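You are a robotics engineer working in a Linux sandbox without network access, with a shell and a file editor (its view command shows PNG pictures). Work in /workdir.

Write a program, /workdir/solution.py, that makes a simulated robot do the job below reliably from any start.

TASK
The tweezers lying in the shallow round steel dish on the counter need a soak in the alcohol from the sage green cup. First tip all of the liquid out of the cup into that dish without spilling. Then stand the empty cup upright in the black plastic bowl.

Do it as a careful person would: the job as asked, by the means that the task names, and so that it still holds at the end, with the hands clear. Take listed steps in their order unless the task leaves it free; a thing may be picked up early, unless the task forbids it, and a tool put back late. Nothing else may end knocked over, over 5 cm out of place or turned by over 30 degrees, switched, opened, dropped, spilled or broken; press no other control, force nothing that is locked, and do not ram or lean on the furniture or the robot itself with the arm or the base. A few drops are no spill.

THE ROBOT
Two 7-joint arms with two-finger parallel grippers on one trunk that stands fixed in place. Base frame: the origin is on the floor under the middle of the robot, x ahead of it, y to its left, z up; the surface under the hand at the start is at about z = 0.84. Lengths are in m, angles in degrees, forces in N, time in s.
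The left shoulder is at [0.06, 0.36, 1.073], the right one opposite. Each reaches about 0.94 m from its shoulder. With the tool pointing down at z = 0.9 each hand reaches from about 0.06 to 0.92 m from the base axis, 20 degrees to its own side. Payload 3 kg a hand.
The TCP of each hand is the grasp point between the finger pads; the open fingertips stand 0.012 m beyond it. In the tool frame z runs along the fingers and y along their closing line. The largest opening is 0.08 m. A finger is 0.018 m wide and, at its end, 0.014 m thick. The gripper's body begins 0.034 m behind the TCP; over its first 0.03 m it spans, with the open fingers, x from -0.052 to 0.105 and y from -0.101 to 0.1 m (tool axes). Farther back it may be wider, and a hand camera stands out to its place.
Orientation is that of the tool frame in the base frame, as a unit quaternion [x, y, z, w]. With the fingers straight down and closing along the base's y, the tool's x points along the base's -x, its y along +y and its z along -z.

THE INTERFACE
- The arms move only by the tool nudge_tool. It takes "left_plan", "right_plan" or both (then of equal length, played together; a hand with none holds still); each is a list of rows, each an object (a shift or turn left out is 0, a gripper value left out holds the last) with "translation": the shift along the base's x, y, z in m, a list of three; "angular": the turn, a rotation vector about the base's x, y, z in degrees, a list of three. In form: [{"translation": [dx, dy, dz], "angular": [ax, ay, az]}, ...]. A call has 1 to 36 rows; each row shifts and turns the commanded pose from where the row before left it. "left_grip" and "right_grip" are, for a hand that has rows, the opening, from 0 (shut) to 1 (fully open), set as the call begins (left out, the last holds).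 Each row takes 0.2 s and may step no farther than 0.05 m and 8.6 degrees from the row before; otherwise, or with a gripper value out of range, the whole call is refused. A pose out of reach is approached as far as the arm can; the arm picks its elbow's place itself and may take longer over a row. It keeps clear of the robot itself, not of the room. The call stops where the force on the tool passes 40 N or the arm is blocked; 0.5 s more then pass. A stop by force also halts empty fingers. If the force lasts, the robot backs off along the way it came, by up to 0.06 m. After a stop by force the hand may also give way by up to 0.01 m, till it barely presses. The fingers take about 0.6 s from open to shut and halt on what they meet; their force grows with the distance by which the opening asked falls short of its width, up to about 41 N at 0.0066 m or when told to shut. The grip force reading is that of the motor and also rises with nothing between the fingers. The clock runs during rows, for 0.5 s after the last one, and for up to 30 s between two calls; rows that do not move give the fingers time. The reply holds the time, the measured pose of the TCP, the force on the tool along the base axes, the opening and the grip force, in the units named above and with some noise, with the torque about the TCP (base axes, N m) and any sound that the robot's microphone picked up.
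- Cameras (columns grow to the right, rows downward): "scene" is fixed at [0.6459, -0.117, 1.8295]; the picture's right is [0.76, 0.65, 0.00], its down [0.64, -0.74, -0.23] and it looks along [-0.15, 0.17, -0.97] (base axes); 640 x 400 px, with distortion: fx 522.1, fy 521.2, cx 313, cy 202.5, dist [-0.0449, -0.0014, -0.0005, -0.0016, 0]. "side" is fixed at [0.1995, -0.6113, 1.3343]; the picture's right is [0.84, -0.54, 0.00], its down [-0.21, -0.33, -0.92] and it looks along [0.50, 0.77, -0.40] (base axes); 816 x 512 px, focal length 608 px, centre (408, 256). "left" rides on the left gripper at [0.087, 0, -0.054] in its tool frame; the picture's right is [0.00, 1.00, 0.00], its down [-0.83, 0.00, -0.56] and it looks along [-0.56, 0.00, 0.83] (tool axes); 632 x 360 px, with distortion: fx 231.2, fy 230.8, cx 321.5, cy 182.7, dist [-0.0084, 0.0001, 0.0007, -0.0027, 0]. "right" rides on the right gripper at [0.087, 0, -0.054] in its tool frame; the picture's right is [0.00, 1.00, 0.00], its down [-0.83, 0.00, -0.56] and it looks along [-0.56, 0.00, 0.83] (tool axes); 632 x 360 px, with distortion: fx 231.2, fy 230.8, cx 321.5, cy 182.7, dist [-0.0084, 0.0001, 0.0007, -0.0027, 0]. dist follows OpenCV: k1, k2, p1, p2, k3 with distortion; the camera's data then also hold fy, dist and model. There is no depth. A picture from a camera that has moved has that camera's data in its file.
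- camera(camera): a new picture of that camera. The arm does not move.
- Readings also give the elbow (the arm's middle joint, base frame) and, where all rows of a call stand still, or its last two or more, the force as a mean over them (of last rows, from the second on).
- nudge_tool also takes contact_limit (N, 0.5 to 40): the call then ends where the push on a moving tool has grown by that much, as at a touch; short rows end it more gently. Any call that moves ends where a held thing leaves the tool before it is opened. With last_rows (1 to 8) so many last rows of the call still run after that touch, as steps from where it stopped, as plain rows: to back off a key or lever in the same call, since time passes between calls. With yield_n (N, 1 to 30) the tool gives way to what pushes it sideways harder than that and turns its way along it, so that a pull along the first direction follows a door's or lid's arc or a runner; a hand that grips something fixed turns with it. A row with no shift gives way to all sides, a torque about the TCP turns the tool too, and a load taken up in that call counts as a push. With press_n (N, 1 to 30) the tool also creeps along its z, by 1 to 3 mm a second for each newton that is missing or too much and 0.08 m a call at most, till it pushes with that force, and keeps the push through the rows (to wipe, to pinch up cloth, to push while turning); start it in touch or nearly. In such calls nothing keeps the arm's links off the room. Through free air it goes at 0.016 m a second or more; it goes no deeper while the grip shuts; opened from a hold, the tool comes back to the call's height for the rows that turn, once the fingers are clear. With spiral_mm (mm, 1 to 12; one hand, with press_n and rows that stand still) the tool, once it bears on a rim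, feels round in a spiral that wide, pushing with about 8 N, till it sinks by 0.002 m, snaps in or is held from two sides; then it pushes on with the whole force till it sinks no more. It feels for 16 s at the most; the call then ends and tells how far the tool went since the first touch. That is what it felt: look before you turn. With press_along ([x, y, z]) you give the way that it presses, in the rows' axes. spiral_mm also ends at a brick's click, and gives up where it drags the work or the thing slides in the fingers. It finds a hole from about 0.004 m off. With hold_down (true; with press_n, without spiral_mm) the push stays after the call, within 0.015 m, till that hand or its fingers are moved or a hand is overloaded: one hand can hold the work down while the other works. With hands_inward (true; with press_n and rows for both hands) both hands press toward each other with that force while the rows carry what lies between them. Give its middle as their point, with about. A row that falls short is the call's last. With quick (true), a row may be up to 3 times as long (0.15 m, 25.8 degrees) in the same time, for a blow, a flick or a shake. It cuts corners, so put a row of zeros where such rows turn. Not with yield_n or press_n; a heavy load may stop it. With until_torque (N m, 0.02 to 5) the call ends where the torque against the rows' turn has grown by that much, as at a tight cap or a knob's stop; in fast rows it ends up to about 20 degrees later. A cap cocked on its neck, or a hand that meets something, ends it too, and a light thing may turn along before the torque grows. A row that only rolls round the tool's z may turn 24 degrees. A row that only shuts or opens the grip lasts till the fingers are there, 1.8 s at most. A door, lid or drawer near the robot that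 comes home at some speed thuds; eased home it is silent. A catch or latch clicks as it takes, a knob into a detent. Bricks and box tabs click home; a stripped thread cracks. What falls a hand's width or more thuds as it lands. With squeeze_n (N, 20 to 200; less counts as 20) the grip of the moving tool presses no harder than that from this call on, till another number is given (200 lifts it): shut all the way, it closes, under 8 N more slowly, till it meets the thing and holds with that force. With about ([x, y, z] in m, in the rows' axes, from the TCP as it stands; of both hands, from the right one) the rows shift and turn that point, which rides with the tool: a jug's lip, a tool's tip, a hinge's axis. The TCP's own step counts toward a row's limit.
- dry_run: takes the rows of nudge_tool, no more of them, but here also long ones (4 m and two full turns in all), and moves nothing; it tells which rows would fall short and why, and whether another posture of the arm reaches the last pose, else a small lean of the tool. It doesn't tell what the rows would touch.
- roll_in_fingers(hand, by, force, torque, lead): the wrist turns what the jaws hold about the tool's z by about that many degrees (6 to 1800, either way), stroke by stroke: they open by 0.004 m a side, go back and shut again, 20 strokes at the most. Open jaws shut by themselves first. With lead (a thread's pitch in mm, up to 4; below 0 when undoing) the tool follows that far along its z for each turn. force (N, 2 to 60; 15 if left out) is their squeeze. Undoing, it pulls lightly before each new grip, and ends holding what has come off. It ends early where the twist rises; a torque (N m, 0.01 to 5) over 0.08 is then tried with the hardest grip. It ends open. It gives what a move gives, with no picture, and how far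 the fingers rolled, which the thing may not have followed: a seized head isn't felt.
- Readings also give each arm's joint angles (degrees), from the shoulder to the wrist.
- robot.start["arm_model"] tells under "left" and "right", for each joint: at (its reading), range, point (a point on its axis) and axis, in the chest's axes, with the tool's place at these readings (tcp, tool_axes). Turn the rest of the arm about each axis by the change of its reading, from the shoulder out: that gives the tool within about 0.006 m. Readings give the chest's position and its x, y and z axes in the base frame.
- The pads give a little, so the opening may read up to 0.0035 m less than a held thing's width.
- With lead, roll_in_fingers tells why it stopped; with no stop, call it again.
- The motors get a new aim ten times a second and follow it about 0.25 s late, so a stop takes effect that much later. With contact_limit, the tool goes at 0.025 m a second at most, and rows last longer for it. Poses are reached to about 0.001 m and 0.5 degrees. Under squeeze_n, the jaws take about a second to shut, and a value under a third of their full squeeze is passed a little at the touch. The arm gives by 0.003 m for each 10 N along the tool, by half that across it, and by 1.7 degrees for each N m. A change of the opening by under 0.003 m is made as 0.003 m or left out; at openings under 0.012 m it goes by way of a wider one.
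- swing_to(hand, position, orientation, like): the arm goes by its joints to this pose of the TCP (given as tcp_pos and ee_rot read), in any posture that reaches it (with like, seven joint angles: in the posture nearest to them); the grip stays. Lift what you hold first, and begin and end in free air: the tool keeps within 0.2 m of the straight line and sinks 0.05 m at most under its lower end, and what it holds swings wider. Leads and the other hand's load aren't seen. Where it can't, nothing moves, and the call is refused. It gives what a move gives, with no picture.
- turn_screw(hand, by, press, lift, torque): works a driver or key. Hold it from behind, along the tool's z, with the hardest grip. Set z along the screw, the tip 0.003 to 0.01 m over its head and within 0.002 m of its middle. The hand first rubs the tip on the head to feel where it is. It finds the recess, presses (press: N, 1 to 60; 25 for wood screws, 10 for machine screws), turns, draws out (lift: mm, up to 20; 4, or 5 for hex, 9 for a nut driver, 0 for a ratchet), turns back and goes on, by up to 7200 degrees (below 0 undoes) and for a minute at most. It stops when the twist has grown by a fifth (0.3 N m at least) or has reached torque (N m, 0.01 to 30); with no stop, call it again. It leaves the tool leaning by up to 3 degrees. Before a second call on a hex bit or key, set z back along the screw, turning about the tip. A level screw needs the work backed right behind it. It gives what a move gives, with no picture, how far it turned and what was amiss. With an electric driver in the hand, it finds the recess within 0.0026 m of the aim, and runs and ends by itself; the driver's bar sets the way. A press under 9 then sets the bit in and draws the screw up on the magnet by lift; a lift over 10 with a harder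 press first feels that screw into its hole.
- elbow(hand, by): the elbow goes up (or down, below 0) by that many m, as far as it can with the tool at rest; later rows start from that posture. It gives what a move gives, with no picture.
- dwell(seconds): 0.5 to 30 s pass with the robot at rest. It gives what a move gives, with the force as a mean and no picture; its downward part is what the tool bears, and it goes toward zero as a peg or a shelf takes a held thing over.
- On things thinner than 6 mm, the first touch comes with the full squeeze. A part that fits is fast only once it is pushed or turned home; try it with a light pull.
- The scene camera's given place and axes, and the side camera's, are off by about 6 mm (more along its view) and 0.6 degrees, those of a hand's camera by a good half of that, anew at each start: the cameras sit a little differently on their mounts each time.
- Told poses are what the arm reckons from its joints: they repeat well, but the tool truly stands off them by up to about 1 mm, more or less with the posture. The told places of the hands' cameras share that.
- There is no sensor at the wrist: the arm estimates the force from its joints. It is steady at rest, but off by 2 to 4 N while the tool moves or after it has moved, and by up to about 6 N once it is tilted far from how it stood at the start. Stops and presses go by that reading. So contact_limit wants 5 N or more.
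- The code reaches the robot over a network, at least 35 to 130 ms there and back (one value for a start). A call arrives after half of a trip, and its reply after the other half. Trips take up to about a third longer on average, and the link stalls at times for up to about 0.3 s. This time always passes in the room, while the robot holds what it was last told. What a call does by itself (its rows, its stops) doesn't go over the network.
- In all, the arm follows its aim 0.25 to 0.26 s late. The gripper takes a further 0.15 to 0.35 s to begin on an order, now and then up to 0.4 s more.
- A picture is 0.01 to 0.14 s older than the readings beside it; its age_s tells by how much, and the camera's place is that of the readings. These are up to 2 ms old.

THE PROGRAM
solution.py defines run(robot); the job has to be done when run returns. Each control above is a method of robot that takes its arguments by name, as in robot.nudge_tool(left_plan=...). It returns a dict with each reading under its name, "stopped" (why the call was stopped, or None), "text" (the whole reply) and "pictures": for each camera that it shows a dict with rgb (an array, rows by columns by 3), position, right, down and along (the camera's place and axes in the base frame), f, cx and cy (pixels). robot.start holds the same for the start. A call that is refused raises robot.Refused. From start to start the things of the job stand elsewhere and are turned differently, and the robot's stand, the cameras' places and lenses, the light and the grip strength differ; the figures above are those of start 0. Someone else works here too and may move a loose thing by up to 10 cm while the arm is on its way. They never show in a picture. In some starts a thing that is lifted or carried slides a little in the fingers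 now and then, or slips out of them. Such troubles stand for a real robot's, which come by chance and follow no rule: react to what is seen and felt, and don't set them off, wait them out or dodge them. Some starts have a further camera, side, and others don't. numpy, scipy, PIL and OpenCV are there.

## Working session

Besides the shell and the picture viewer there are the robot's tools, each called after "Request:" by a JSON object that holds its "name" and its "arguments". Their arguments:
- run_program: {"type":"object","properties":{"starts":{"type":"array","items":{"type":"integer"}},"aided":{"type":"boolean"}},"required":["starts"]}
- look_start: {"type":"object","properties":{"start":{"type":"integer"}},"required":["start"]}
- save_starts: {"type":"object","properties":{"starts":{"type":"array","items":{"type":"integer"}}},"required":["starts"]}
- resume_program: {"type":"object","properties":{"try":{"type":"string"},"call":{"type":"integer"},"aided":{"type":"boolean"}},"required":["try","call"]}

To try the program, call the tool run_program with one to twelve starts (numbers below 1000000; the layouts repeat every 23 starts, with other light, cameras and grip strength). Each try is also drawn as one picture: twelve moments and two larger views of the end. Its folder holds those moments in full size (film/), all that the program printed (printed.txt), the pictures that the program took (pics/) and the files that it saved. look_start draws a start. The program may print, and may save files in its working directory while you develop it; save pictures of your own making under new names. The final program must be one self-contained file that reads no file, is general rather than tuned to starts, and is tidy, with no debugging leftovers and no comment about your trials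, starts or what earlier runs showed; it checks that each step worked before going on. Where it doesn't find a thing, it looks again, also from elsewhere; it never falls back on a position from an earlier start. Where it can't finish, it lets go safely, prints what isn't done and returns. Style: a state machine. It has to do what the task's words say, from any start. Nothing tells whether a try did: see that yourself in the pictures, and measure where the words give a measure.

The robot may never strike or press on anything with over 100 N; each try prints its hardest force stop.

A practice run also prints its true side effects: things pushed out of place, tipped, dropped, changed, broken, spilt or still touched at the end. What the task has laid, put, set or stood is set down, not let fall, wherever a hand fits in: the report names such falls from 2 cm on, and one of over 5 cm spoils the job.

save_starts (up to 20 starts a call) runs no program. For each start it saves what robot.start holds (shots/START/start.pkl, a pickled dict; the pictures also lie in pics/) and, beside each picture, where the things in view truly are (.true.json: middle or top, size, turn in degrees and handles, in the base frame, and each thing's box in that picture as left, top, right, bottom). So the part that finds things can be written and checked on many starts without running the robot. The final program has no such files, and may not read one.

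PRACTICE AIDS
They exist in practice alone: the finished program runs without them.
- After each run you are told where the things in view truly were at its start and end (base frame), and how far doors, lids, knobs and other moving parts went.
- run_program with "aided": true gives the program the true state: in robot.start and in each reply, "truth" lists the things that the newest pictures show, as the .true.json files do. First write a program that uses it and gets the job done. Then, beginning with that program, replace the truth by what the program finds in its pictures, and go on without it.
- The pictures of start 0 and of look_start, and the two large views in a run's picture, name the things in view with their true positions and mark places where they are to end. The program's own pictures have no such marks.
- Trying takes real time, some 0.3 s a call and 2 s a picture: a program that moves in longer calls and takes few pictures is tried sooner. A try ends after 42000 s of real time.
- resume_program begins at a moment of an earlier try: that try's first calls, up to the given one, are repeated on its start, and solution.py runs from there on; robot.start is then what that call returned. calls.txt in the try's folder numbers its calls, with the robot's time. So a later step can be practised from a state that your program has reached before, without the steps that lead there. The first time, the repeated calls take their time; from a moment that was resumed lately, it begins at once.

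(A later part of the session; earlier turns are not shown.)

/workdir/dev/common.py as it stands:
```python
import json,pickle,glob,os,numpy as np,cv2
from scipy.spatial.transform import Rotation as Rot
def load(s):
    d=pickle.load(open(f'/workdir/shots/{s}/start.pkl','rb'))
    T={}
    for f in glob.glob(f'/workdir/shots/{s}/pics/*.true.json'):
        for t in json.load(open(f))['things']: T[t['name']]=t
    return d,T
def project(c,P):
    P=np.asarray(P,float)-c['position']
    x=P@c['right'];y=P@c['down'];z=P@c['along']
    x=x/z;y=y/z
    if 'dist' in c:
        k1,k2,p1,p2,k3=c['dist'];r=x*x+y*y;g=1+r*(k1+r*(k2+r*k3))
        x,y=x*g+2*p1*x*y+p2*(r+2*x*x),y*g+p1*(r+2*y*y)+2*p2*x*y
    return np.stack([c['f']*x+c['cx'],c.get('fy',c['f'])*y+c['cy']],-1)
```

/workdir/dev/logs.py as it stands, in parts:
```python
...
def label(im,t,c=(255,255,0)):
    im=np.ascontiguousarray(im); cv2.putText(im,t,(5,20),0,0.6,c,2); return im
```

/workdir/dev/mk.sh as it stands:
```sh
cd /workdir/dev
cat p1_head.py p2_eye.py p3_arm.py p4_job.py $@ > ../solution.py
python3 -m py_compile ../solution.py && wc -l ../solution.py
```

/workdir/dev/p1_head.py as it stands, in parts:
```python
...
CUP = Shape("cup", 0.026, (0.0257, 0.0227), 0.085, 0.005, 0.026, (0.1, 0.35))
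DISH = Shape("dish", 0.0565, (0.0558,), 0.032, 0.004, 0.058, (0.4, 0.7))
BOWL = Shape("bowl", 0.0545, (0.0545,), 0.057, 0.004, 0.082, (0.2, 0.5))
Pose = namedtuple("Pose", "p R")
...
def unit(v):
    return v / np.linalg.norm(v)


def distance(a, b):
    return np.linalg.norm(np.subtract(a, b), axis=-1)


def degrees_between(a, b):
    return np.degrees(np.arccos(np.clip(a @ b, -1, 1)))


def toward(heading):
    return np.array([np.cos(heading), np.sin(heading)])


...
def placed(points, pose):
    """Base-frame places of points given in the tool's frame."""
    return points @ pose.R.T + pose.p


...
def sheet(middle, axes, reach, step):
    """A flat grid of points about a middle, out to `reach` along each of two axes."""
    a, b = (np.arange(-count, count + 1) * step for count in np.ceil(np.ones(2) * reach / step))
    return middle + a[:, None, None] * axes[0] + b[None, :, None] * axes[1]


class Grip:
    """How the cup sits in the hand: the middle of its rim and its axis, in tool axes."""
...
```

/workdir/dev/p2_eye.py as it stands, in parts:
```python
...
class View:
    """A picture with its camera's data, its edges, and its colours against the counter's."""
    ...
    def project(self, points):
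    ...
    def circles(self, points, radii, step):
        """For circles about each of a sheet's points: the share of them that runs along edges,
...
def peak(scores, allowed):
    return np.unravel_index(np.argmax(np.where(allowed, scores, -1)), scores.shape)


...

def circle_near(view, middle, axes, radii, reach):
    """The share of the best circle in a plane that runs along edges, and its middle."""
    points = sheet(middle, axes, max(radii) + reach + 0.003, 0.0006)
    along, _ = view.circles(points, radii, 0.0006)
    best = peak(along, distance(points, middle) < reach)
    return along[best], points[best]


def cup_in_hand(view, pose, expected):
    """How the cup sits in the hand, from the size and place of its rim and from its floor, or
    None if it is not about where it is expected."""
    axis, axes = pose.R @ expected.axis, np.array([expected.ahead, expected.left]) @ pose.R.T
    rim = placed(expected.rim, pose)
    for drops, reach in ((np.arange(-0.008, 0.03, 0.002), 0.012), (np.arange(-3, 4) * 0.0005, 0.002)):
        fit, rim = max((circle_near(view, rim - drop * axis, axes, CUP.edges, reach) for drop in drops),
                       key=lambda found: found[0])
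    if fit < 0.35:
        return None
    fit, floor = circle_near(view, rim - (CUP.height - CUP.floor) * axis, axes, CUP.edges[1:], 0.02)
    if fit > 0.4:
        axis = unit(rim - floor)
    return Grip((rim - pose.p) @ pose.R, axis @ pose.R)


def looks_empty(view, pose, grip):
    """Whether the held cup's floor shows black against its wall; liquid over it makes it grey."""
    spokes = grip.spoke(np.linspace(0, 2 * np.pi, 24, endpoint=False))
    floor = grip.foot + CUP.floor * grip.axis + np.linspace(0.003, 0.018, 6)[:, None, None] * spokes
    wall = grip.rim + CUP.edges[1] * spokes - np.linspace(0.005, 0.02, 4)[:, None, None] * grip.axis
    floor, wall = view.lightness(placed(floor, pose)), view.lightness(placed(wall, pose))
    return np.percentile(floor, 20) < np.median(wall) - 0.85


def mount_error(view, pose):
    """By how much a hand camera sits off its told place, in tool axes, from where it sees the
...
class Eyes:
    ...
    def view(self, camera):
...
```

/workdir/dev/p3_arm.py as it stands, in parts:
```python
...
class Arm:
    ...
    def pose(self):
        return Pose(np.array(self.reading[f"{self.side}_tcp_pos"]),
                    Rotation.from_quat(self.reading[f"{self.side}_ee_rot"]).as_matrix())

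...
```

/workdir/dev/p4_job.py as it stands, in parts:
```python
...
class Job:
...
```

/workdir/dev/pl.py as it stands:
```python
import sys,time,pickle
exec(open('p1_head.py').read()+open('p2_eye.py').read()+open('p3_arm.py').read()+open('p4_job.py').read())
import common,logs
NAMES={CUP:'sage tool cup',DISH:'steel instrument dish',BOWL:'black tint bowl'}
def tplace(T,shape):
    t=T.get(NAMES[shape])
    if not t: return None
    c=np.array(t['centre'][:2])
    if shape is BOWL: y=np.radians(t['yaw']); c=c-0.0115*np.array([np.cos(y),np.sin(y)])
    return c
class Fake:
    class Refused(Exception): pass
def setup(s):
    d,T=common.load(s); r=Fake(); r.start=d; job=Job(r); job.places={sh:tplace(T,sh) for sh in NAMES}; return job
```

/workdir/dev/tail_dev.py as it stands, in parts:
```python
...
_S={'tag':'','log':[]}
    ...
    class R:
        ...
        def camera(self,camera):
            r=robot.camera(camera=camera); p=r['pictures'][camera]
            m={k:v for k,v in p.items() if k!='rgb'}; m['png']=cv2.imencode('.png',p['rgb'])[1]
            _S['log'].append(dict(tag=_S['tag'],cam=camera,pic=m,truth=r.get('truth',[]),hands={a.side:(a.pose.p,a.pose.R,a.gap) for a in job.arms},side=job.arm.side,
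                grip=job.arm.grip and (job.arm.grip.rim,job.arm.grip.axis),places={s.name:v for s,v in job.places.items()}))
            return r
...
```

View /workdir/runs/021_start93/film.png

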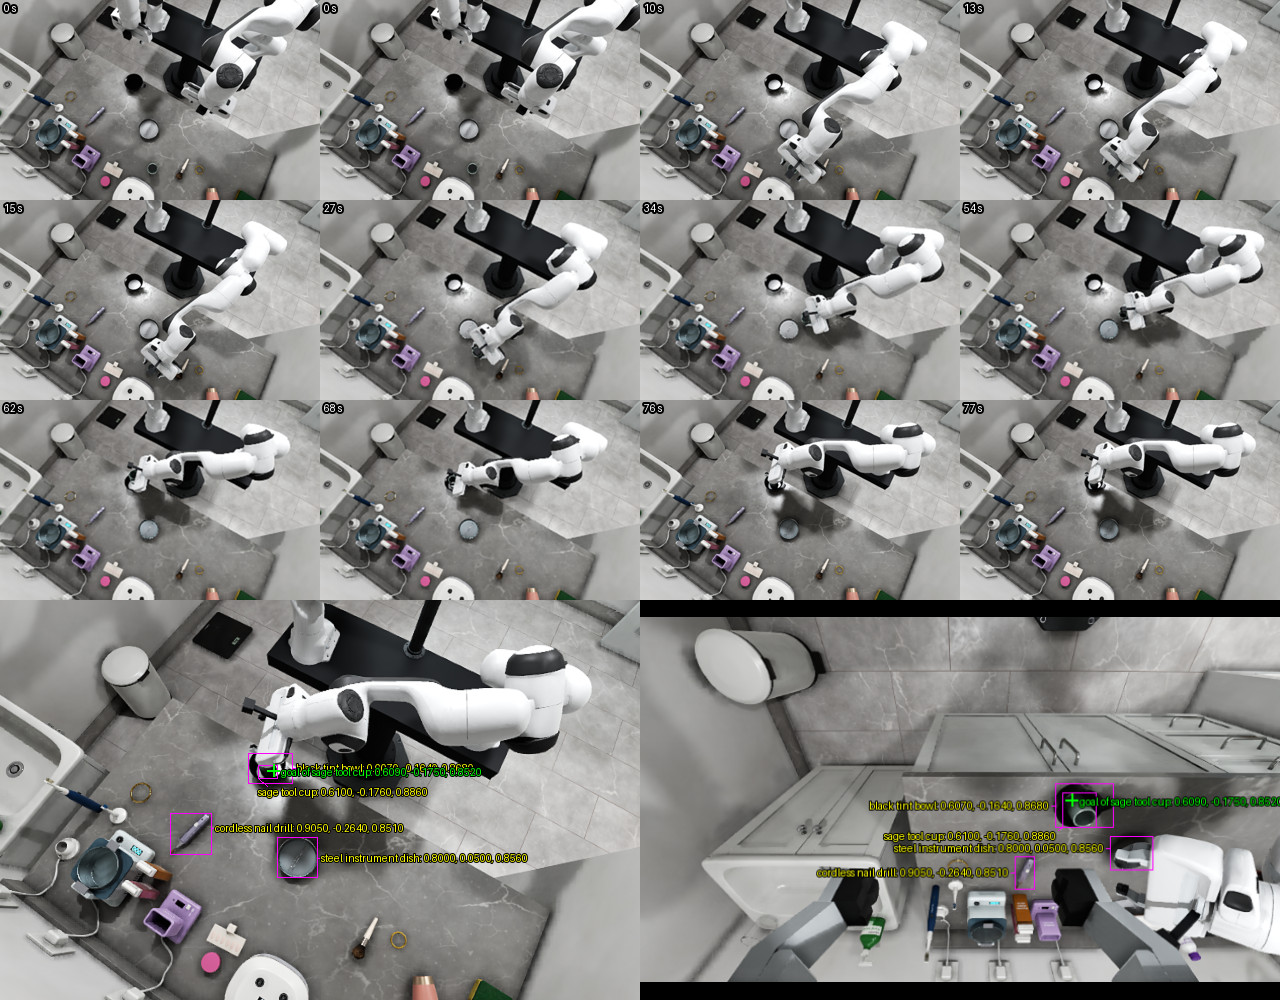

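```bash
cd /workdir/dev; cat > g2.py <<'E'
exec(open('pl.py').read())
import glob
def fitall(view,pose,expected):
    axis, axes = pose.R @ expected.axis, np.array([expected.ahead, expected.left]) @ pose.R.T
    rim = placed(expected.rim, pose)
    for drops, reach in ((np.arange(-0.008, 0.03, 0.002), 0.012), (np.arange(-3, 4) * 0.0005, 0.002)):
        fit, rim = max((circle_near(view, rim - drop * axis, axes, CUP.edges, reach) for drop in drops), key=lambda found: found[0])
    f2, floor = circle_near(view, rim - (CUP.height - CUP.floor) * axis, axes, CUP.edges[1:], 0.02)
    return fit,rim,f2,floor,axes,axis
def getview(L,i):
    e=L[i]; v=View(logs.pic(e)); pose=Pose(*e['hands'][e['side']][:2])
    for f in L:
        if f['cam']==e['cam']:
            m=mount_error(View(logs.pic(f)),Pose(*f['hands'][f['cam']][:2]))
            if m is not None: break
    v.position+=pose.R@m
    return v,pose,Grip(*e['grip'])
if __name__=='__main__' and len(sys.argv)>1:
  ims=[]
  for a in sys.argv[1:]:
    run,i=a.split(':'); L=pickle.load(open(f'../runs/{run}/log.pkl','rb')); v,pose,G=getview(L,int(i))
    fit,rim,f2,floor,axes,axis=fitall(v,pose,G)
    im=cv2.resize(v.camera['rgb'],None,fx=3,fy=3,interpolation=cv2.INTER_CUBIC); im=np.clip(255*(im/255.)**0.6,0,255).astype(np.uint8)
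    t=np.linspace(0,2*np.pi,24)[:,None]
    for c,r,col in ((rim,CUP.edges[0],(255,0,0)),(floor,CUP.edges[1],(255,255,0)),(rim-0.08*axis,CUP.edges[1],(0,255,255))):
        for p in v.project(c+r*(np.cos(t)*axes[0]+np.sin(t)*axes[1])): cv2.circle(im,(int(p[0]*3+1),int(p[1]*3+1)),2,col,-1)
    c=v.project(rim)*3; x,y=int(c[0]),int(c[1]); im=im[max(0,y-260):max(0,y-260)+520,x-300:x+300].copy()
    print(a,round(fit,2),round(f2,2),degrees_between(unit(rim-floor),axis))
    ims.append(logs.label(im,a))
  logs.sheet(ims,3,'a.png',w=480)
E
python3 g2.py 021_start93:28 021_start93:29 021_start93:30 021_start70:38 021_start70:41 021_start70:46
```

```text
021_start93:28 0.94 0.63 0.9607893663628952
021_start93:29 0.93 0.43 8.537736462515939e-07
021_start93:30 0.93 0.44 13.036007634714846
021_start70:38 0.84 0.81 0.6076907256871943
021_start70:41 0.92 0.99 0.6076907256889936
021_start70:46 0.95 0.6 0.42971028940230843
```

View /workdir/dev/a.png

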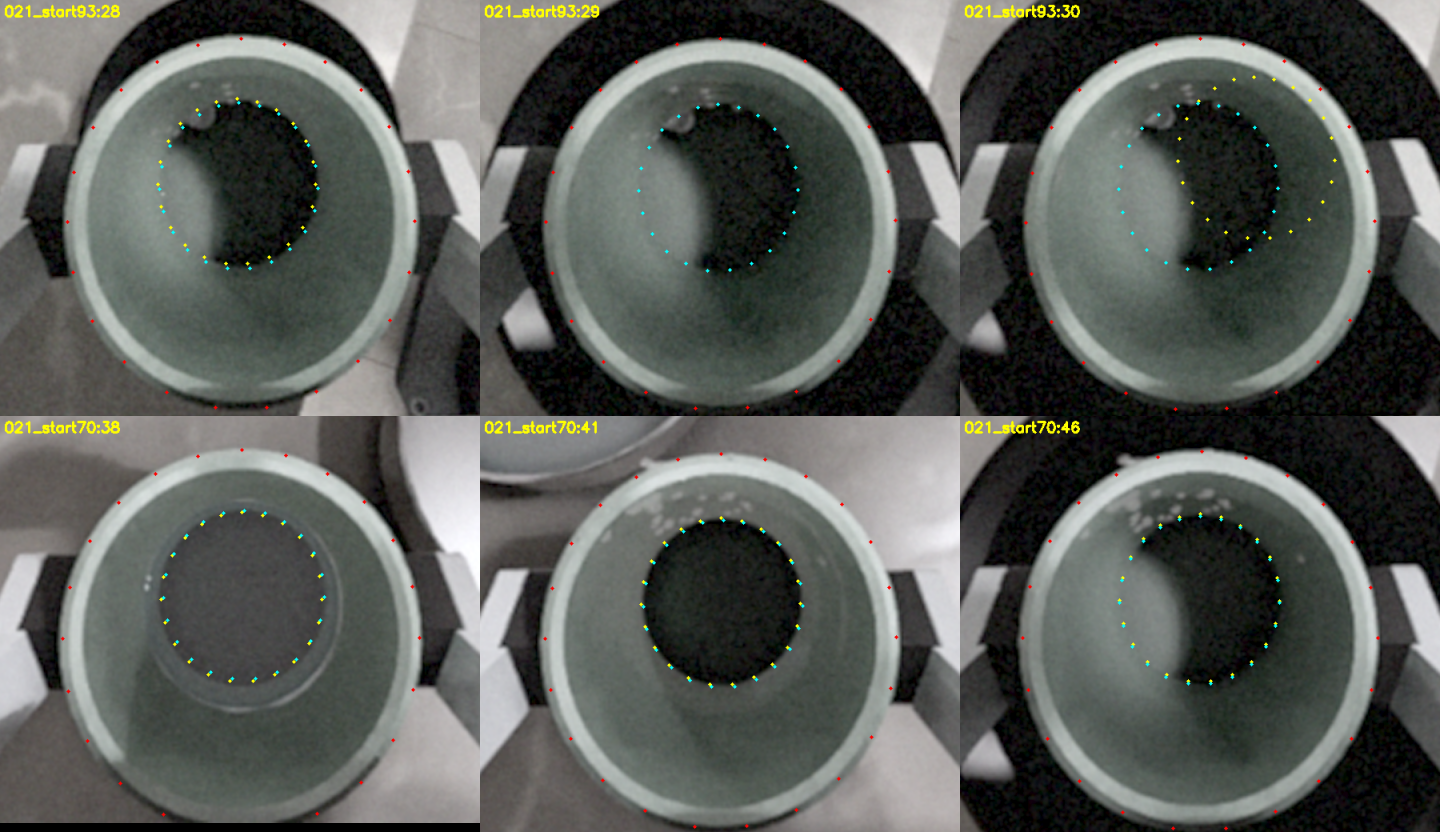

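```bash
cd /workdir/dev; python3 - <<'E'
s=open('p2_eye.py').read()
old=s[s.index('def circle_near'):s.index('def looks_empty')]
new='''def circle_near(view, middle, axes, radii, reach):
    """The share of the best circle in a plane that runs along edges, and its middle. It is
    sought out to `reach` along the first axis only: the pads hold the cup along the second."""
    reach = np.array([reach, 0.002])
    points = sheet(middle, axes, max(radii) + reach + 0.003, 0.0006)
    along, _ = view.circles(points, radii, 0.0006)
    best = peak(along, (np.abs((points - middle) @ axes.T) < reach).all(-1))
    return along[best], points[best]


def cup_in_hand(view, pose, expected):
    """How the cup sits in the hand, from the size and place of its rim and from its floor, or
    None if it is not about where it is expected."""
    axis, axes = pose.R @ expected.axis, np.array([expected.ahead, expected.left]) @ pose.R.T
    rim = placed(expected.rim, pose)
    for drops, reach in ((np.arange(-0.008, 0.03, 0.002), 0.015), (np.arange(-3, 4) * 0.0005, 0.002)):
        fit, rim = max((circle_near(view, rim - drop * axis, axes, CUP.edges, reach) for drop in drops),
                       key=lambda found: found[0])
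    if fit < 0.35:
        return None
    fit, floor = circle_near(view, rim - (CUP.height - CUP.floor) * axis, axes, CUP.edges[1:], 0.025)
    if fit > 0.5:
        axis = unit(rim - floor)
    return Grip((rim - pose.p) @ pose.R, axis @ pose.R)


'''
s=s.replace(old,new); open('p2_eye.py','w').write(s)
E
cat > g3.py <<'E'
import sys; sys.argv=sys.argv[:1]
exec(open('g2.py').read().replace("axes, CUP.edges[1:], 0.02)","axes, CUP.edges[1:], 0.025)").replace("0.002), 0.012)","0.002), 0.015)"))
rows=[]
for d in sorted(glob.glob('../runs/018_*')+glob.glob('../runs/021_*')):
    L=pickle.load(open(d+'/log.pkl','rb')); m={}
    for i,e in enumerate(L):
        if e['cam'] in('left','right') and m.get(e['cam']) is None and not e['grip']:
            m[e['cam']]=mount_error(View(logs.pic(e)),Pose(*e['hands'][e['cam']][:2]))
        if e['cam']!=e['side'] or not e['grip']: continue
        v=View(logs.pic(e)); pose=Pose(*e['hands'][e['side']][:2]); v.position+=pose.R@m[e['cam']]; G=Grip(*e['grip'])
        fit,rim,f2,floor,axes,axis=fitall(v,pose,G)
        off=np.array([*axes,axis])@(rim-placed(G.rim,pose))*1000; t=degrees_between(unit(rim-floor),axis)
        rows.append((fit,f2,*off,t,abs((rim-pose.p)@pose.R[:,1])*1000))
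        if t>3 or abs(off).max()>3 or fit<0.6: print(d[8:],i,e['tag'],'%.2f %.2f'%(fit,f2),off.round(),'%.0f'%t)
r=np.array(rows); print(len(r)); print(np.percentile(r,[0,1,10,50,90,99,100],axis=0).round(2))
E
time python3 g3.py
```

```text
018_start35 21 to_dish 0.65 0.86 [ -8.  -1. -12.] 1
018_start35 25 set_aside 0.69 0.89 [  0.   1. -12.] 1
018_start36 9 to_dish 0.84 0.70 [ -2.   0. -14.] 2
018_start41 9 to_dish 0.93 0.82 [  9.  -1. -12.] 1
018_start41 10 set_aside 0.87 0.85 [ -1.   0. -13.] 0
018_start43 9 to_dish 0.71 0.78 [ -2.   1. -12.] 2
018_start43 17 to_dish 0.66 0.86 [ -4.   1. -12.] 1
018_start43 37 to_dish 0.65 0.85 [ -5.  -0. -13.] 1
018_start43 58 set_aside 0.65 0.40 [ -2.   0. -18.] 8
018_start43 62 set_aside 0.68 0.36 [ 0. -1. -1.] 14
018_start43 66 set_aside 0.67 0.45 [-0. -1. -0.] 10
018_start43 78 set_aside 0.85 0.60 [  2.   0. -18.] 3
021_start70 21 to_dish 0.90 0.81 [  5.   0. -14.] 2
021_start70 40 to_dish 0.89 0.80 [3. 0. 1.] 1
021_start70 41 inspect 0.92 0.99 [ 4.  0. -0.] 1
021_start70 42 to_bowl 0.90 0.92 [4. 1. 0.] 1
238
[[  0.63   0.36  -8.4   -0.6  -18.     0.     0.  ]
 [  0.64   0.4   -3.16  -0.6  -14.13   0.     0.  ]
 [  0.67   0.6   -0.6   -0.6   -1.     0.     0.  ]
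 [  0.77   0.83   0.     0.     0.     0.61   0.6 ]
 [  0.88   0.96   1.38   0.6    1.     1.36   1.2 ]
 [  0.94   0.98   3.98   0.6    1.5    6.18   1.8 ]
 [  0.95   0.99   9.     1.2    1.5   13.52   1.8 ]]
real	0m55.974s
user	0m53.440s
sys	0m1.552s
```

```bash
cd /workdir/dev; cat > tail_inject.py <<'E'

# ---- dev: make the program's own belief about one place wrong, as if that thing were moved later
_F={}
_survey0=Job.survey
def _survey(self):
    r=_survey0(self)
    if not _F:
        rng=np.random.default_rng(int(self.robot.start['pictures']['scene']['rgb'].sum())%100000)
        shape=(CUP,DISH,BOWL)[rng.integers(3)]
        while True:
            fake=self.places[shape]+rng.uniform(0.04,0.1)*toward(rng.uniform(0,6.28))
            if 0.6<fake[0]<0.93 and all(distance(fake,p)>s.rim+shape.rim+0.03 for s,p in self.places.items() if s is not shape): break
        _F.update(shape=shape,true=self.places[shape],on=True,k=int(rng.integers(1,4)),n=0)
        print('{%s believed %s off, k=%d}'%(shape.name,((fake-self.places[shape])*1000).round(),_F['k']),end=' ')
        self.places[shape]=fake
    return r
Job.survey=_survey
_track0=Job.track
def _track(self,view,shape):
    if _F.get('on') and shape is _F['shape']:
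        if _S['tag']=={CUP:'descend',DISH:'to_dish',BOWL:'to_bowl'}[shape]: _F['n']+=1
        held=self.arm.grip is not None
        last=held and distance(self.arm.pose.p,self.plan.way[-1].p)<0.01 and _F['n']>0
        close=shape is not CUP and held and distance(self.arm.pose.p[:2],_F['true'])<0.17
        if _F['n']<_F['k'] and not last and not close: return True
        _F['on']=False; print('{moved}',end=' ')
    return _track0(self,view,shape)
Job.track=_track
E
sh mk.sh tail_dev.py tail_inject.py
```

```text
1115 ../solution.py
```

Request:
{"name": "run_program", "arguments": {"starts": [0,2,3,4,5,6,7,10,13,14,17,21]}}

```text
start 0: the program ran to its end; ended at 66 s after 42 calls; force stops 0; side effects: none; picture: runs/022_start0/film.png
truly, at the start (base frame, m): sage tool cup middle [0.657, 0.153, 0.882], turned 169.0 degrees; steel instrument dish middle [0.8, 0.05, 0.856], turned 0.0 degrees; black tint bowl middle [0.61, -0.197, 0.868], turned 3.0 degrees; nail drill switch middle [0.873, -0.258, 0.865], slid to 0.0 (shut 0.0, open 0.012)
truly, at the end (base frame, m): sage tool cup middle [0.599, -0.197, 0.886], turned 160.0 degrees; steel instrument dish middle [0.8, 0.05, 0.856], turned 0.0 degrees; black tint bowl middle [0.61, -0.197, 0.868], turned 3.0 degrees; nail drill switch middle [0.873, -0.258, 0.865], slid to 0.0 (shut 0.0, open 0.012); cordless nail drill middle [0.905, -0.264, 0.851], turned -100.0 degrees; steel tweezers middle [0.8, 0.048, 0.848], turned 0.0 degrees; sprung leg of the tweezers middle [0.798, 0.053, 0.848], turned to 0.0 degrees (shut 0.0, open 5.0)
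truly, parts that move: nail drill switch slides from 0 (shut) to 12 (open) mm: 0 at the start, 0 to 0 on the way, 0 at the end; sprung leg of the tweezers turns from 0 (shut) to 5 (open) degrees: 0 at the start, 0 to 0 on the way, 0 at the end; top counter drawer slides from 0 (shut) to 380 (open) mm: 0 at the start, 0 to 0 on the way, 0 at the end; one-minute key slides from 0 (shut) to 2 (open) mm: -0 at the start, -0 to -0 on the way, -0 at the end; wax heater switch slides from 0 (shut) to 12 (open) mm: 0 at the start, 0 to 0 on the way, 0 at the end; half-minute key slides from 0 (shut) to 2 (open) mm: -0 at the start, -0 to -0 on the way, -0 at the end
>survey 0l [cup 3.2] [dish 3.6] [bowl 2.8] {bowl believed [ 24. -85.] off, k=3} >reach 0l >descend 10r >grasp 17r >to_dish 20r >pour 24r >inspect 42r >to_bowl 42r {moved} [bowl 1.20 off 87] >to_bowl 47r >stand 52r >check 66r Done: the liquid is in the dish and the empty cup stands in the bowl.

start 2: the program ran to its end; ended at 75 s after 51 calls; force stops 0; side effects: none; picture: runs/022_start2/film.png
truly, at the start (base frame, m): sage tool cup middle [0.667, 0.039, 0.882], turned 146.0 degrees; steel instrument dish middle [0.85, 0.05, 0.856], turned 0.0 degrees; black tint bowl middle [0.751, -0.16, 0.868], turned 31.0 degrees; sprung leg of the tweezers middle [0.848, 0.053, 0.848], turned to 0.0 degrees (shut 0.0, open 5.0); steel tweezers middle [0.85, 0.048, 0.848], turned 0.0 degrees
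truly, at the end (base frame, m): sage tool cup middle [0.742, -0.167, 0.886], turned 137.0 degrees; steel instrument dish middle [0.85, 0.05, 0.856], turned 0.0 degrees; black tint bowl middle [0.751, -0.16, 0.868], turned 31.0 degrees; nail drill switch middle [0.923, -0.258, 0.865], slid to 0.0 (shut 0.0, open 0.012); cordless nail drill middle [0.955, -0.264, 0.851], turned -100.0 degrees; steel tweezers middle [0.85, 0.048, 0.848], turned 0.0 degrees; sprung leg of the tweezers middle [0.848, 0.053, 0.848], turned to 0.0 degrees (shut 0.0, open 5.0); honey wax cartridge middle [1.09, -0.26, 0.908], turned -90.0 degrees; gold bangle middle [0.93, -0.48, 0.843], turned 0.0 degrees; wax heater switch middle [1.125, -0.135, 0.867], slid to 0.0 (shut 0.0, open 0.012)
truly, parts that move: sprung leg of the tweezers turns from 0 (shut) to 5 (open) degrees: 0 at the start, 0 to 0 on the way, 0 at the end; nail drill switch slides from 0 (shut) to 12 (open) mm: 0 at the start, 0 to 0 on the way, 0 at the end; one-minute key slides from 0 (shut) to 2 (open) mm: -0 at the start, -0 to -0 on the way, -0 at the end; wax heater switch slides from 0 (shut) to 12 (open) mm: 0 at the start, 0 to 0 on the way, 0 at the end; half-minute key slides from 0 (shut) to 2 (open) mm: -0 at the start, -0 to -0 on the way, -0 at the end; cleaner start key slides from 0 (shut) to 2 (open) mm: -0 at the start, -0 to -0 on the way, -0 at the end
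>survey 0l [cup 4.0] [dish 3.9] [bowl 3.4] {cup believed [57. 32.] off, k=3} >reach 0l >descend 9l {moved} [cup 1.00 off 73] DESCEND: the cup isn't where it was
>recover 13l >survey 19l [cup 3.0] >reach 19l >descend 22l >grasp 30l >to_dish 32l >pour 36l >inspect 54l >to_bowl 54l >stand 60l >check 74l Done: the liquid is in the dish and the empty cup stands in the bowl.

start 3: the program ran to its end; ended at 65 s after 44 calls; force stops 0; side effects: none; picture: runs/022_start3/film.png
truly, at the start (base frame, m): sage tool cup middle [0.695, 0.173, 0.882], turned -76.0 degrees; steel instrument dish middle [0.85, 0.05, 0.856], turned 0.0 degrees; black tint bowl middle [0.715, -0.154, 0.868], turned -57.0 degrees
truly, at the end (base frame, m): sage tool cup middle [0.711, -0.146, 0.886], turned -97.0 degrees; steel instrument dish middle [0.85, 0.05, 0.856], turned 0.0 degrees; black tint bowl middle [0.715, -0.154, 0.868], turned -57.0 degrees; nail drill switch middle [0.923, -0.258, 0.865], slid to 0.0 (shut 0.0, open 0.012); steel tweezers middle [0.85, 0.048, 0.848], turned 0.0 degrees; sprung leg of the tweezers middle [0.848, 0.053, 0.848], turned to 0.0 degrees (shut 0.0, open 5.0); cordless nail drill middle [0.955, -0.264, 0.851], turned -100.0 degrees; honey wax cartridge middle [1.09, -0.26, 0.908], turned -90.0 degrees
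truly, parts that move: sprung leg of the tweezers turns from 0 (shut) to 5 (open) degrees: 0 at the start, 0 to 0 on the way, 0 at the end; top counter drawer slides from 0 (shut) to 380 (open) mm: 0 at the start, 0 to 0 on the way, 0 at the end; nail drill switch slides from 0 (shut) to 12 (open) mm: 0 at the start, 0 to 0 on the way, 0 at the end; one-minute key slides from 0 (shut) to 2 (open) mm: -0 at the start, -0 to -0 on the way, -0 at the end; wax heater switch slides from 0 (shut) to 12 (open) mm: 0 at the start, 0 to 0 on the way, 0 at the end; half-minute key slides from 0 (shut) to 2 (open) mm: -0 at the start, -0 to -0 on the way, -0 at the end
>survey 0l [cup 3.8] [dish 3.9] [bowl 3.4] {bowl believed [-81.   8.] off, k=2} >reach 0l >descend 9l >grasp 16l >to_dish 18l {moved} [bowl 2.44 off 80] >to_dish 26l >pour 28l >inspect 46l >to_bowl 46l >stand 51l >check 65l Done: the liquid is in the dish and the empty cup stands in the bowl.

start 4: the program ran to its end; ended at 66 s after 46 calls; force stops 0; side effects: none; picture: runs/022_start4/film.png
truly, at the start (base frame, m): sage tool cup middle [0.638, 0.082, 0.882], turned -1.0 degrees; steel instrument dish middle [0.8, 0.0, 0.856], turned 0.0 degrees; black tint bowl middle [0.623, -0.295, 0.868], turned 142.0 degrees; nail drill switch middle [0.873, -0.308, 0.865], slid to 0.0 (shut 0.0, open 0.012); cordless nail drill middle [0.905, -0.314, 0.851], turned -100.0 degrees; steel tweezers middle [0.8, -0.002, 0.848], turned 0.0 degrees
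truly, at the end (base frame, m): sage tool cup middle [0.632, -0.302, 0.886], turned -32.0 degrees; steel instrument dish middle [0.8, 0.0, 0.856], turned 0.0 degrees; black tint bowl middle [0.623, -0.295, 0.868], turned 142.0 degrees; nail drill switch middle [0.873, -0.308, 0.865], slid to 0.0 (shut 0.0, open 0.012); cordless nail drill middle [0.905, -0.314, 0.851], turned -100.0 degrees; steel tweezers middle [0.8, -0.002, 0.848], turned 0.0 degrees; gold bangle middle [0.88, -0.53, 0.843], turned 0.0 degrees; sprung leg of the tweezers middle [0.798, 0.003, 0.848], turned to -0.0 degrees (shut 0.0, open 5.0)
truly, parts that move: nail drill switch slides from 0 (shut) to 12 (open) mm: 0 at the start, 0 to 0 on the way, 0 at the end; sprung leg of the tweezers turns from 0 (shut) to 5 (open) degrees: 0 at the start, 0 to 0 on the way, -0 at the end; one-minute key slides from 0 (shut) to 2 (open) mm: -0 at the start, -0 to -0 on the way, -0 at the end; half-minute key slides from 0 (shut) to 2 (open) mm: -0 at the start, -0 to -0 on the way, -0 at the end; cleaner start key slides from 0 (shut) to 2 (open) mm: -0 at the start, -0 to -0 on the way, -0 at the end
>survey 0l [cup 3.9] [dish 3.7] [bowl 3.9] {bowl believed [ 68. -15.] off, k=3} >reach 0l >descend 9r >grasp 16r >to_dish 19r >pour 23r >inspect 40r >to_bowl 40r {moved} [bowl 1.87 off 71] >to_bowl 47r >stand 53r >check 66r Done: the liquid is in the dish and the empty cup stands in the bowl.

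start 5: the program ran to its end; ended at 73 s after 72 calls; force stops 0; side effects: none; picture: runs/022_start5/film.png
truly, at the start (base frame, m): sage tool cup middle [0.675, 0.198, 0.882], turned -58.0 degrees; steel instrument dish middle [0.8, 0.1, 0.856], turned 0.0 degrees; black tint bowl middle [0.626, -0.008, 0.868], turned -63.0 degrees; nail drill switch middle [0.873, -0.208, 0.865], slid to 0.0 (shut 0.0, open 0.012)
truly, at the end (base frame, m): sage tool cup middle [0.622, 0.001, 0.886], turned -46.0 degrees; steel instrument dish middle [0.8, 0.1, 0.856], turned 0.0 degrees; black tint bowl middle [0.626, -0.008, 0.868], turned -63.0 degrees; steel tweezers middle [0.8, 0.098, 0.848], turned 0.0 degrees; sprung leg of the tweezers middle [0.798, 0.103, 0.848], turned to 0.0 degrees (shut 0.0, open 5.0); nail drill switch middle [0.873, -0.208, 0.865], slid to 0.0 (shut 0.0, open 0.012); cordless nail drill middle [0.905, -0.214, 0.851], turned -100.0 degrees
truly, parts that move: nail drill switch slides from 0 (shut) to 12 (open) mm: 0 at the start, 0 to 0 on the way, 0 at the end; sprung leg of the tweezers turns from 0 (shut) to 5 (open) degrees: 0 at the start, 0 to 0 on the way, 0 at the end; half-minute key slides from 0 (shut) to 2 (open) mm: -0 at the start, -0 to -0 on the way, -0 at the end; top counter drawer slides from 0 (shut) to 380 (open) mm: 0 at the start, 0 to 0 on the way, 0 at the end; wax heater switch slides from 0 (shut) to 12 (open) mm: 0 at the start, 0 to 0 on the way, 0 at the end
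>survey 0l [cup 4.0] [dish 4.0] [bowl 3.7] {cup believed [-47.  61.] off, k=1} >reach 0l >descend 9l {moved} [cup 3.97 off 78] DESCEND: the planned grasp no longer suits the cup's place
>reach 9l >descend 12l >grasp 20l >to_dish 23l >pour 36l >inspect 54l >to_bowl 54l >stand 60l >check 73l Done: the liquid is in the dish and the empty cup stands in the bowl.

start 6: the program ran to its end; ended at 101 s after 72 calls; force stops 0; side effects: none; picture: runs/022_start6/film.png
truly, at the start (base frame, m): sage tool cup middle [0.836, 0.124, 0.882], turned 66.0 degrees; steel instrument dish middle [0.8, 0.0, 0.856], turned 0.0 degrees; black tint bowl middle [0.605, -0.15, 0.868], turned -81.0 degrees
truly, at the end (base frame, m): sage tool cup middle [0.601, -0.141, 0.886], turned 39.0 degrees; steel instrument dish middle [0.8, 0.0, 0.856], turned 0.0 degrees; black tint bowl middle [0.602, -0.151, 0.868], turned -81.0 degrees; steel tweezers middle [0.8, -0.002, 0.848], turned 0.0 degrees; sprung leg of the tweezers middle [0.798, 0.003, 0.848], turned to 0.0 degrees (shut 0.0, open 5.0); nail drill switch middle [0.873, -0.308, 0.865], slid to 0.0 (shut 0.0, open 0.012); cordless nail drill middle [0.905, -0.314, 0.851], turned -100.0 degrees
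truly, parts that move: sprung leg of the tweezers turns from 0 (shut) to 5 (open) degrees: 0 at the start, 0 to 0 on the way, 0 at the end; half-minute key slides from 0 (shut) to 2 (open) mm: -0 at the start, -0 to -0 on the way, -0 at the end; one-minute key slides from 0 (shut) to 2 (open) mm: -0 at the start, -0 to -0 on the way, -0 at the end; wax heater switch slides from 0 (shut) to 12 (open) mm: 0 at the start, 0 to 0 on the way, 0 at the end; top counter drawer slides from 0 (shut) to 380 (open) mm: 0 at the start, 0 to 0 on the way, 0 at the end; nail drill switch slides from 0 (shut) to 12 (open) mm: 0 at the start, 0 to 0 on the way, 0 at the end
>survey 0l [cup 4.0] [dish 4.0] [bowl 3.6] {bowl believed [  3. -63.] off, k=1} >reach 0l >descend 10l >grasp 18l >to_dish 20l [grip ([6.0, 0.0, -14.0], 0)] >to_dish 25l TO_DISH: the cup doesn't sit firmly in the fingers
>set_aside 25l >reach 36l >descend 40l >grasp 47l >to_dish 50l {moved} [bowl 1.00 off 68] >pour 58l >inspect 76l [bowl 1.00 off 68] >to_bowl 76l [bowl 1.49 off 60] >to_bowl 83l >stand 86l >check 101l Done: the liquid is in the dish and the empty cup stands in the bowl.

start 7: the program ran to its end; ended at 73 s after 50 calls; force stops 0; side effects: none; picture: runs/022_start7/film.png
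truly, at the start (base frame, m): sage tool cup middle [0.938, 0.221, 0.882], turned -91.0 degrees; steel instrument dish middle [0.85, 0.05, 0.856], turned 0.0 degrees; black tint bowl middle [0.708, -0.105, 0.868], turned 118.0 degrees
truly, at the end (base frame, m): sage tool cup middle [0.715, -0.116, 0.886], turned -156.0 degrees; steel instrument dish middle [0.85, 0.05, 0.856], turned 0.0 degrees; black tint bowl middle [0.708, -0.105, 0.868], turned 118.0 degrees; steel tweezers middle [0.85, 0.048, 0.848], turned 0.0 degrees; sprung leg of the tweezers middle [0.848, 0.053, 0.848], turned to 0.0 degrees (shut 0.0, open 5.0); nail drill switch middle [0.923, -0.258, 0.865], slid to 0.0 (shut 0.0, open 0.012); cordless nail drill middle [0.955, -0.264, 0.851], turned -100.0 degrees; honey wax cartridge middle [1.09, -0.26, 0.908], turned -90.0 degrees
truly, parts that move: half-minute key slides from 0 (shut) to 2 (open) mm: -0 at the start, -0 to -0 on the way, -0 at the end; one-minute key slides from 0 (shut) to 2 (open) mm: -0 at the start, -0 to -0 on the way, -0 at the end; sprung leg of the tweezers turns from 0 (shut) to 5 (open) degrees: 0 at the start, 0 to 0 on the way, 0 at the end; top counter drawer slides from 0 (shut) to 380 (open) mm: 0 at the start, 0 to 0 on the way, 0 at the end; wax heater switch slides from 0 (shut) to 12 (open) mm: 0 at the start, 0 to 0 on the way, 0 at the end; nail drill switch slides from 0 (shut) to 12 (open) mm: 0 at the start, 0 to 0 on the way, 0 at the end
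>survey 0l [cup 2.9] [dish 3.9] [bowl 3.7] {dish believed [-29. -45.] off, k=1} >reach 0l >descend 10l >grasp 18l >to_dish 20l {moved} [dish 2.60 off 53] >to_dish 25l >pour 34l >inspect 51l >to_bowl 51l >stand 57l >check 73l Done: the liquid is in the dish and the empty cup stands in the bowl.

start 10: the program ran to its end; ended at 72 s after 56 calls; force stops 0; side effects: none; picture: runs/022_start10/film.png
truly, at the start (base frame, m): sage tool cup middle [0.717, 0.219, 0.882], turned 68.0 degrees; steel instrument dish middle [0.8, 0.05, 0.856], turned 0.0 degrees; black tint bowl middle [0.606, -0.118, 0.868], turned -80.0 degrees; yellow hair tie middle [0.85, 0.41, 0.842], turned 0.0 degrees; nail drill switch middle [0.873, -0.258, 0.865], slid to 0.0 (shut 0.0, open 0.012)
truly, at the end (base frame, m): sage tool cup middle [0.605, -0.106, 0.886], turned 54.0 degrees; steel instrument dish middle [0.8, 0.05, 0.856], turned 0.0 degrees; black tint bowl middle [0.606, -0.118, 0.868], turned -80.0 degrees; steel tweezers middle [0.8, 0.048, 0.848], turned 0.0 degrees; sprung leg of the tweezers middle [0.798, 0.053, 0.848], turned to 0.0 degrees (shut 0.0, open 5.0); nail drill switch middle [0.873, -0.258, 0.865], slid to 0.0 (shut 0.0, open 0.012); cordless nail drill middle [0.905, -0.264, 0.851], turned -100.0 degrees
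truly, parts that move: nail drill switch slides from 0 (shut) to 12 (open) mm: 0 at the start, 0 to 0 on the way, 0 at the end; sprung leg of the tweezers turns from 0 (shut) to 5 (open) degrees: 0 at the start, 0 to 0 on the way, 0 at the end; half-minute key slides from 0 (shut) to 2 (open) mm: -0 at the start, -0 to -0 on the way, -0 at the end; one-minute key slides from 0 (shut) to 2 (open) mm: -0 at the start, -0 to -0 on the way, -0 at the end; top counter drawer slides from 0 (shut) to 380 (open) mm: 0 at the start, 0 to 0 on the way, 0 at the end
>survey 0l [cup 4.0] [dish 3.5] [bowl 3.8] {dish believed [-13.  52.] off, k=2} >reach 0l >descend 9l >grasp 17l >to_dish 19l {moved} [dish 3.63 off 56] >to_dish 24l >pour 33l >inspect 51l >to_bowl 51l >stand 58l >check 72l Done: the liquid is in the dish and the empty cup stands in the bowl.

start 13: the program ran to its end; ended at 75 s after 51 calls; force stops 0; side effects: none; picture: runs/022_start13/film.png
truly, at the start (base frame, m): sage tool cup middle [0.66, 0.054, 0.882], turned -45.0 degrees; steel instrument dish middle [0.8, 0.05, 0.856], turned 0.0 degrees; black tint bowl middle [0.635, -0.234, 0.868], turned 136.0 degrees; nail drill switch middle [0.873, -0.258, 0.865], slid to 0.0 (shut 0.0, open 0.012); sprung leg of the tweezers middle [0.798, 0.053, 0.848], turned to 0.0 degrees (shut 0.0, open 5.0); steel tweezers middle [0.8, 0.048, 0.848], turned 0.0 degrees
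truly, at the end (base frame, m): sage tool cup middle [0.645, -0.243, 0.886], turned -52.0 degrees; steel instrument dish middle [0.8, 0.05, 0.856], turned 0.0 degrees; black tint bowl middle [0.635, -0.234, 0.868], turned 136.0 degrees; nail drill switch middle [0.873, -0.258, 0.865], slid to 0.0 (shut 0.0, open 0.012); cordless nail drill middle [0.905, -0.264, 0.851], turned -100.0 degrees; steel tweezers middle [0.8, 0.048, 0.848], turned 0.0 degrees; sprung leg of the tweezers middle [0.798, 0.053, 0.848], turned to 0.0 degrees (shut 0.0, open 5.0); gold bangle middle [0.88, -0.48, 0.843], turned 0.0 degrees; honey wax cartridge middle [1.04, -0.26, 0.908], turned -90.0 degrees
truly, parts that move: nail drill switch slides from 0 (shut) to 12 (open) mm: 0 at the start, 0 to 0 on the way, 0 at the end; sprung leg of the tweezers turns from 0 (shut) to 5 (open) degrees: 0 at the start, 0 to 0 on the way, 0 at the end; wax heater switch slides from 0 (shut) to 12 (open) mm: 0 at the start, 0 to 0 on the way, 0 at the end; cleaner start key slides from 0 (shut) to 2 (open) mm: -0 at the start, -0 to -0 on the way, -0 at the end
>survey 0l [cup 4.0] [dish 3.9] [bowl 3.5] {cup believed [-31. -43.] off, k=3} >reach 0l >descend 9l {moved} [cup 2.65 off 51] DESCEND: the planned grasp no longer suits the cup's place
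>reach 13l >descend 20l >grasp 27l >to_dish 30l >pour 34l >inspect 52l >to_bowl 52l >stand 61l >check 75l Done: the liquid is in the dish and the empty cup stands in the bowl.

start 14: the program ran to its end; ended at 68 s after 48 calls; force stops 0; side effects: none; picture: runs/022_start14/film.png
truly, at the start (base frame, m): sage tool cup middle [0.681, 0.246, 0.882], turned -73.0 degrees; steel instrument dish middle [0.8, 0.1, 0.856], turned 0.0 degrees; black tint bowl middle [0.641, -0.013, 0.868], turned 105.0 degrees; nail drill switch middle [0.873, -0.208, 0.865], slid to 0.0 (shut 0.0, open 0.012); steel tweezers middle [0.8, 0.098, 0.848], turned 0.0 degrees; sprung leg of the tweezers middle [0.798, 0.103, 0.848], turned to 0.0 degrees (shut 0.0, open 5.0)
truly, at the end (base frame, m): sage tool cup middle [0.644, -0.024, 0.886], turned -71.0 degrees; steel instrument dish middle [0.8, 0.1, 0.856], turned 0.0 degrees; black tint bowl middle [0.641, -0.013, 0.868], turned 105.0 degrees; steel tweezers middle [0.8, 0.098, 0.848], turned 0.0 degrees; sprung leg of the tweezers middle [0.798, 0.103, 0.848], turned to 0.0 degrees (shut 0.0, open 5.0); nail drill switch middle [0.873, -0.208, 0.865], slid to 0.0 (shut 0.0, open 0.012); cordless nail drill middle [0.905, -0.214, 0.851], turned -100.0 degrees
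truly, parts that move: nail drill switch slides from 0 (shut) to 12 (open) mm: 0 at the start, 0 to 0 on the way, 0 at the end; sprung leg of the tweezers turns from 0 (shut) to 5 (open) degrees: 0 at the start, 0 to 0 on the way, 0 at the end; half-minute key slides from 0 (shut) to 2 (open) mm: -0 at the start, -0 to -0 on the way, -0 at the end; one-minute key slides from 0 (shut) to 2 (open) mm: -0 at the start, -0 to -0 on the way, -0 at the end; top counter drawer slides from 0 (shut) to 380 (open) mm: 0 at the start, 0 to 0 on the way, 0 at the end; wax heater switch slides from 0 (shut) to 12 (open) mm: 0 at the start, 0 to 0 on the way, 0 at the end
>survey 0l [cup 3.2] [dish 3.4] [bowl 3.9] {bowl believed [-11. -46.] off, k=3} >reach 0l >descend 9l >grasp 16l >to_dish 18l {moved} [bowl 1.51 off 51] >to_dish 26l >pour 32l >inspect 51l >to_bowl 51l >stand 54l >check 68l Done: the liquid is in the dish and the empty cup stands in the bowl.

start 17: the program ran to its end; ended at 71 s after 48 calls; force stops 0; side effects: none; picture: runs/022_start17/film.png
truly, at the start (base frame, m): sage tool cup middle [0.633, 0.121, 0.882], turned 27.0 degrees; steel instrument dish middle [0.8, 0.05, 0.856], turned 0.0 degrees; black tint bowl middle [0.715, -0.297, 0.868], turned -130.0 degrees; nail drill switch middle [0.873, -0.258, 0.865], slid to 0.0 (shut 0.0, open 0.012)
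truly, at the end (base frame, m): sage tool cup middle [0.723, -0.289, 0.886], turned -7.0 degrees; steel instrument dish middle [0.8, 0.05, 0.856], turned 0.0 degrees; black tint bowl middle [0.715, -0.297, 0.868], turned -130.0 degrees; nail drill switch middle [0.873, -0.258, 0.865], slid to 0.0 (shut 0.0, open 0.012); cordless nail drill middle [0.905, -0.264, 0.851], turned -100.0 degrees; gold bangle middle [0.88, -0.48, 0.843], turned 0.0 degrees; honey wax cartridge middle [1.04, -0.26, 0.908], turned -90.0 degrees; new brush head middle [0.973, -0.49, 0.894], turned -90.0 degrees; worn brush head middle [0.988, -0.56, 1.039], turned -90.0 degrees; cleaner start key middle [1.026, -0.416, 0.882], slid to -0.0 (shut 0.0, open 0.002); brush head stand middle [0.975, -0.49, 0.854], turned -90.0 degrees; ultrasonic cleaner lid middle [1.107, -0.38, 0.951], turned to -0.0 degrees (shut 0.0, open 100.0); steel tweezers middle [0.8, 0.048, 0.848], turned 0.0 degrees; electric toothbrush middle [0.99, -0.56, 0.926], turned -90.0 degrees; rose wax cartridge middle [1.1, -0.26, 0.908], turned -90.0 degrees; sprung leg of the tweezers middle [0.798, 0.053, 0.848], turned to 0.0 degrees (shut 0.0, open 5.0)
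truly, parts that move: nail drill switch slides from 0 (shut) to 12 (open) mm: 0 at the start, 0 to 0 on the way, 0 at the end; sprung leg of the tweezers turns from 0 (shut) to 5 (open) degrees: 0 at the start, 0 to 0 on the way, 0 at the end; wax heater switch slides from 0 (shut) to 12 (open) mm: 0 at the start, 0 to 0 on the way, 0 at the end; cleaner start key slides from 0 (shut) to 2 (open) mm: -0 at the start, -0 to -0 on the way, -0 at the end; ultrasonic cleaner lid turns from 0 (shut) to 100 (open) degrees: -0 at the start, -0 to -0 on the way, -0 at the end
>survey 0l [cup 3.7] [dish 3.8] [bowl 3.9] {cup believed [ 11. -54.] off, k=2} >reach 0l >descend 9r {moved} [cup 3.16 off 55] DESCEND: the planned grasp no longer suits the cup's place
>reach 11r >descend 16r >grasp 23r >to_dish 26r >pour 30r >inspect 47r >to_bowl 47r >stand 57r >check 71r Done: the liquid is in the dish and the empty cup stands in the bowl.

start 21: the program ran to its end; ended at 71 s after 48 calls; force stops 0; side effects: none; picture: runs/022_start21/film.png
truly, at the start (base frame, m): sage tool cup middle [0.761, 0.196, 0.882], turned 128.0 degrees; steel instrument dish middle [0.8, 0.0, 0.856], turned 0.0 degrees; black tint bowl middle [0.658, -0.342, 0.868], turned 98.0 degrees; nail drill switch middle [0.873, -0.308, 0.865], slid to 0.0 (shut 0.0, open 0.012)
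truly, at the end (base frame, m): sage tool cup middle [0.66, -0.353, 0.886], turned 58.0 degrees; steel instrument dish middle [0.8, 0.0, 0.856], turned 0.0 degrees; black tint bowl middle [0.658, -0.342, 0.868], turned 98.0 degrees; nail drill switch middle [0.873, -0.308, 0.865], slid to 0.0 (shut 0.0, open 0.012); cordless nail drill middle [0.905, -0.314, 0.851], turned -100.0 degrees; gold bangle middle [0.88, -0.53, 0.843], turned 0.0 degrees; new brush head middle [0.973, -0.54, 0.894], turned -90.0 degrees; worn brush head middle [0.988, -0.61, 1.039], turned -90.0 degrees; honey wax cartridge middle [1.04, -0.31, 0.908], turned -90.0 degrees; cleaner start key middle [1.026, -0.466, 0.882], slid to -0.0 (shut 0.0, open 0.002); brush head stand middle [0.975, -0.54, 0.854], turned -90.0 degrees; steel tweezers middle [0.8, -0.002, 0.848], turned 0.0 degrees
truly, parts that move: nail drill switch slides from 0 (shut) to 12 (open) mm: 0 at the start, 0 to 0 on the way, 0 at the end; sprung leg of the tweezers turns from 0 (shut) to 5 (open) degrees: 0 at the start, 0 to 0 on the way, 0 at the end; half-minute key slides from 0 (shut) to 2 (open) mm: -0 at the start, -0 to -0 on the way, -0 at the end; one-minute key slides from 0 (shut) to 2 (open) mm: -0 at the start, -0 to -0 on the way, -0 at the end; top counter drawer slides from 0 (shut) to 380 (open) mm: 0 at the start, 0 to 0 on the way, 0 at the end; hair dryer switch slides from 0 (shut) to 24 (open) mm: -0 at the start, -0 to -0 on the way, -0 at the end; wax heater switch slides from 0 (shut) to 12 (open) mm: 0 at the start, 0 to 0 on the way, 0 at the end; cleaner start key slides from 0 (shut) to 2 (open) mm: -0 at the start, -0 to -0 on the way, -0 at the end
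>survey 0l [cup 3.3] [dish 3.0] [bowl 3.0] {dish believed [ 67. -30.] off, k=2} >reach 0l >descend 10r >grasp 17r >to_dish 19r {moved} [dish 1.26 off 78] >to_dish 23r >pour 28r >inspect 46r >to_bowl 46r >stand 58r >check 71r Done: the liquid is in the dish and the empty cup stands in the bowl.
```

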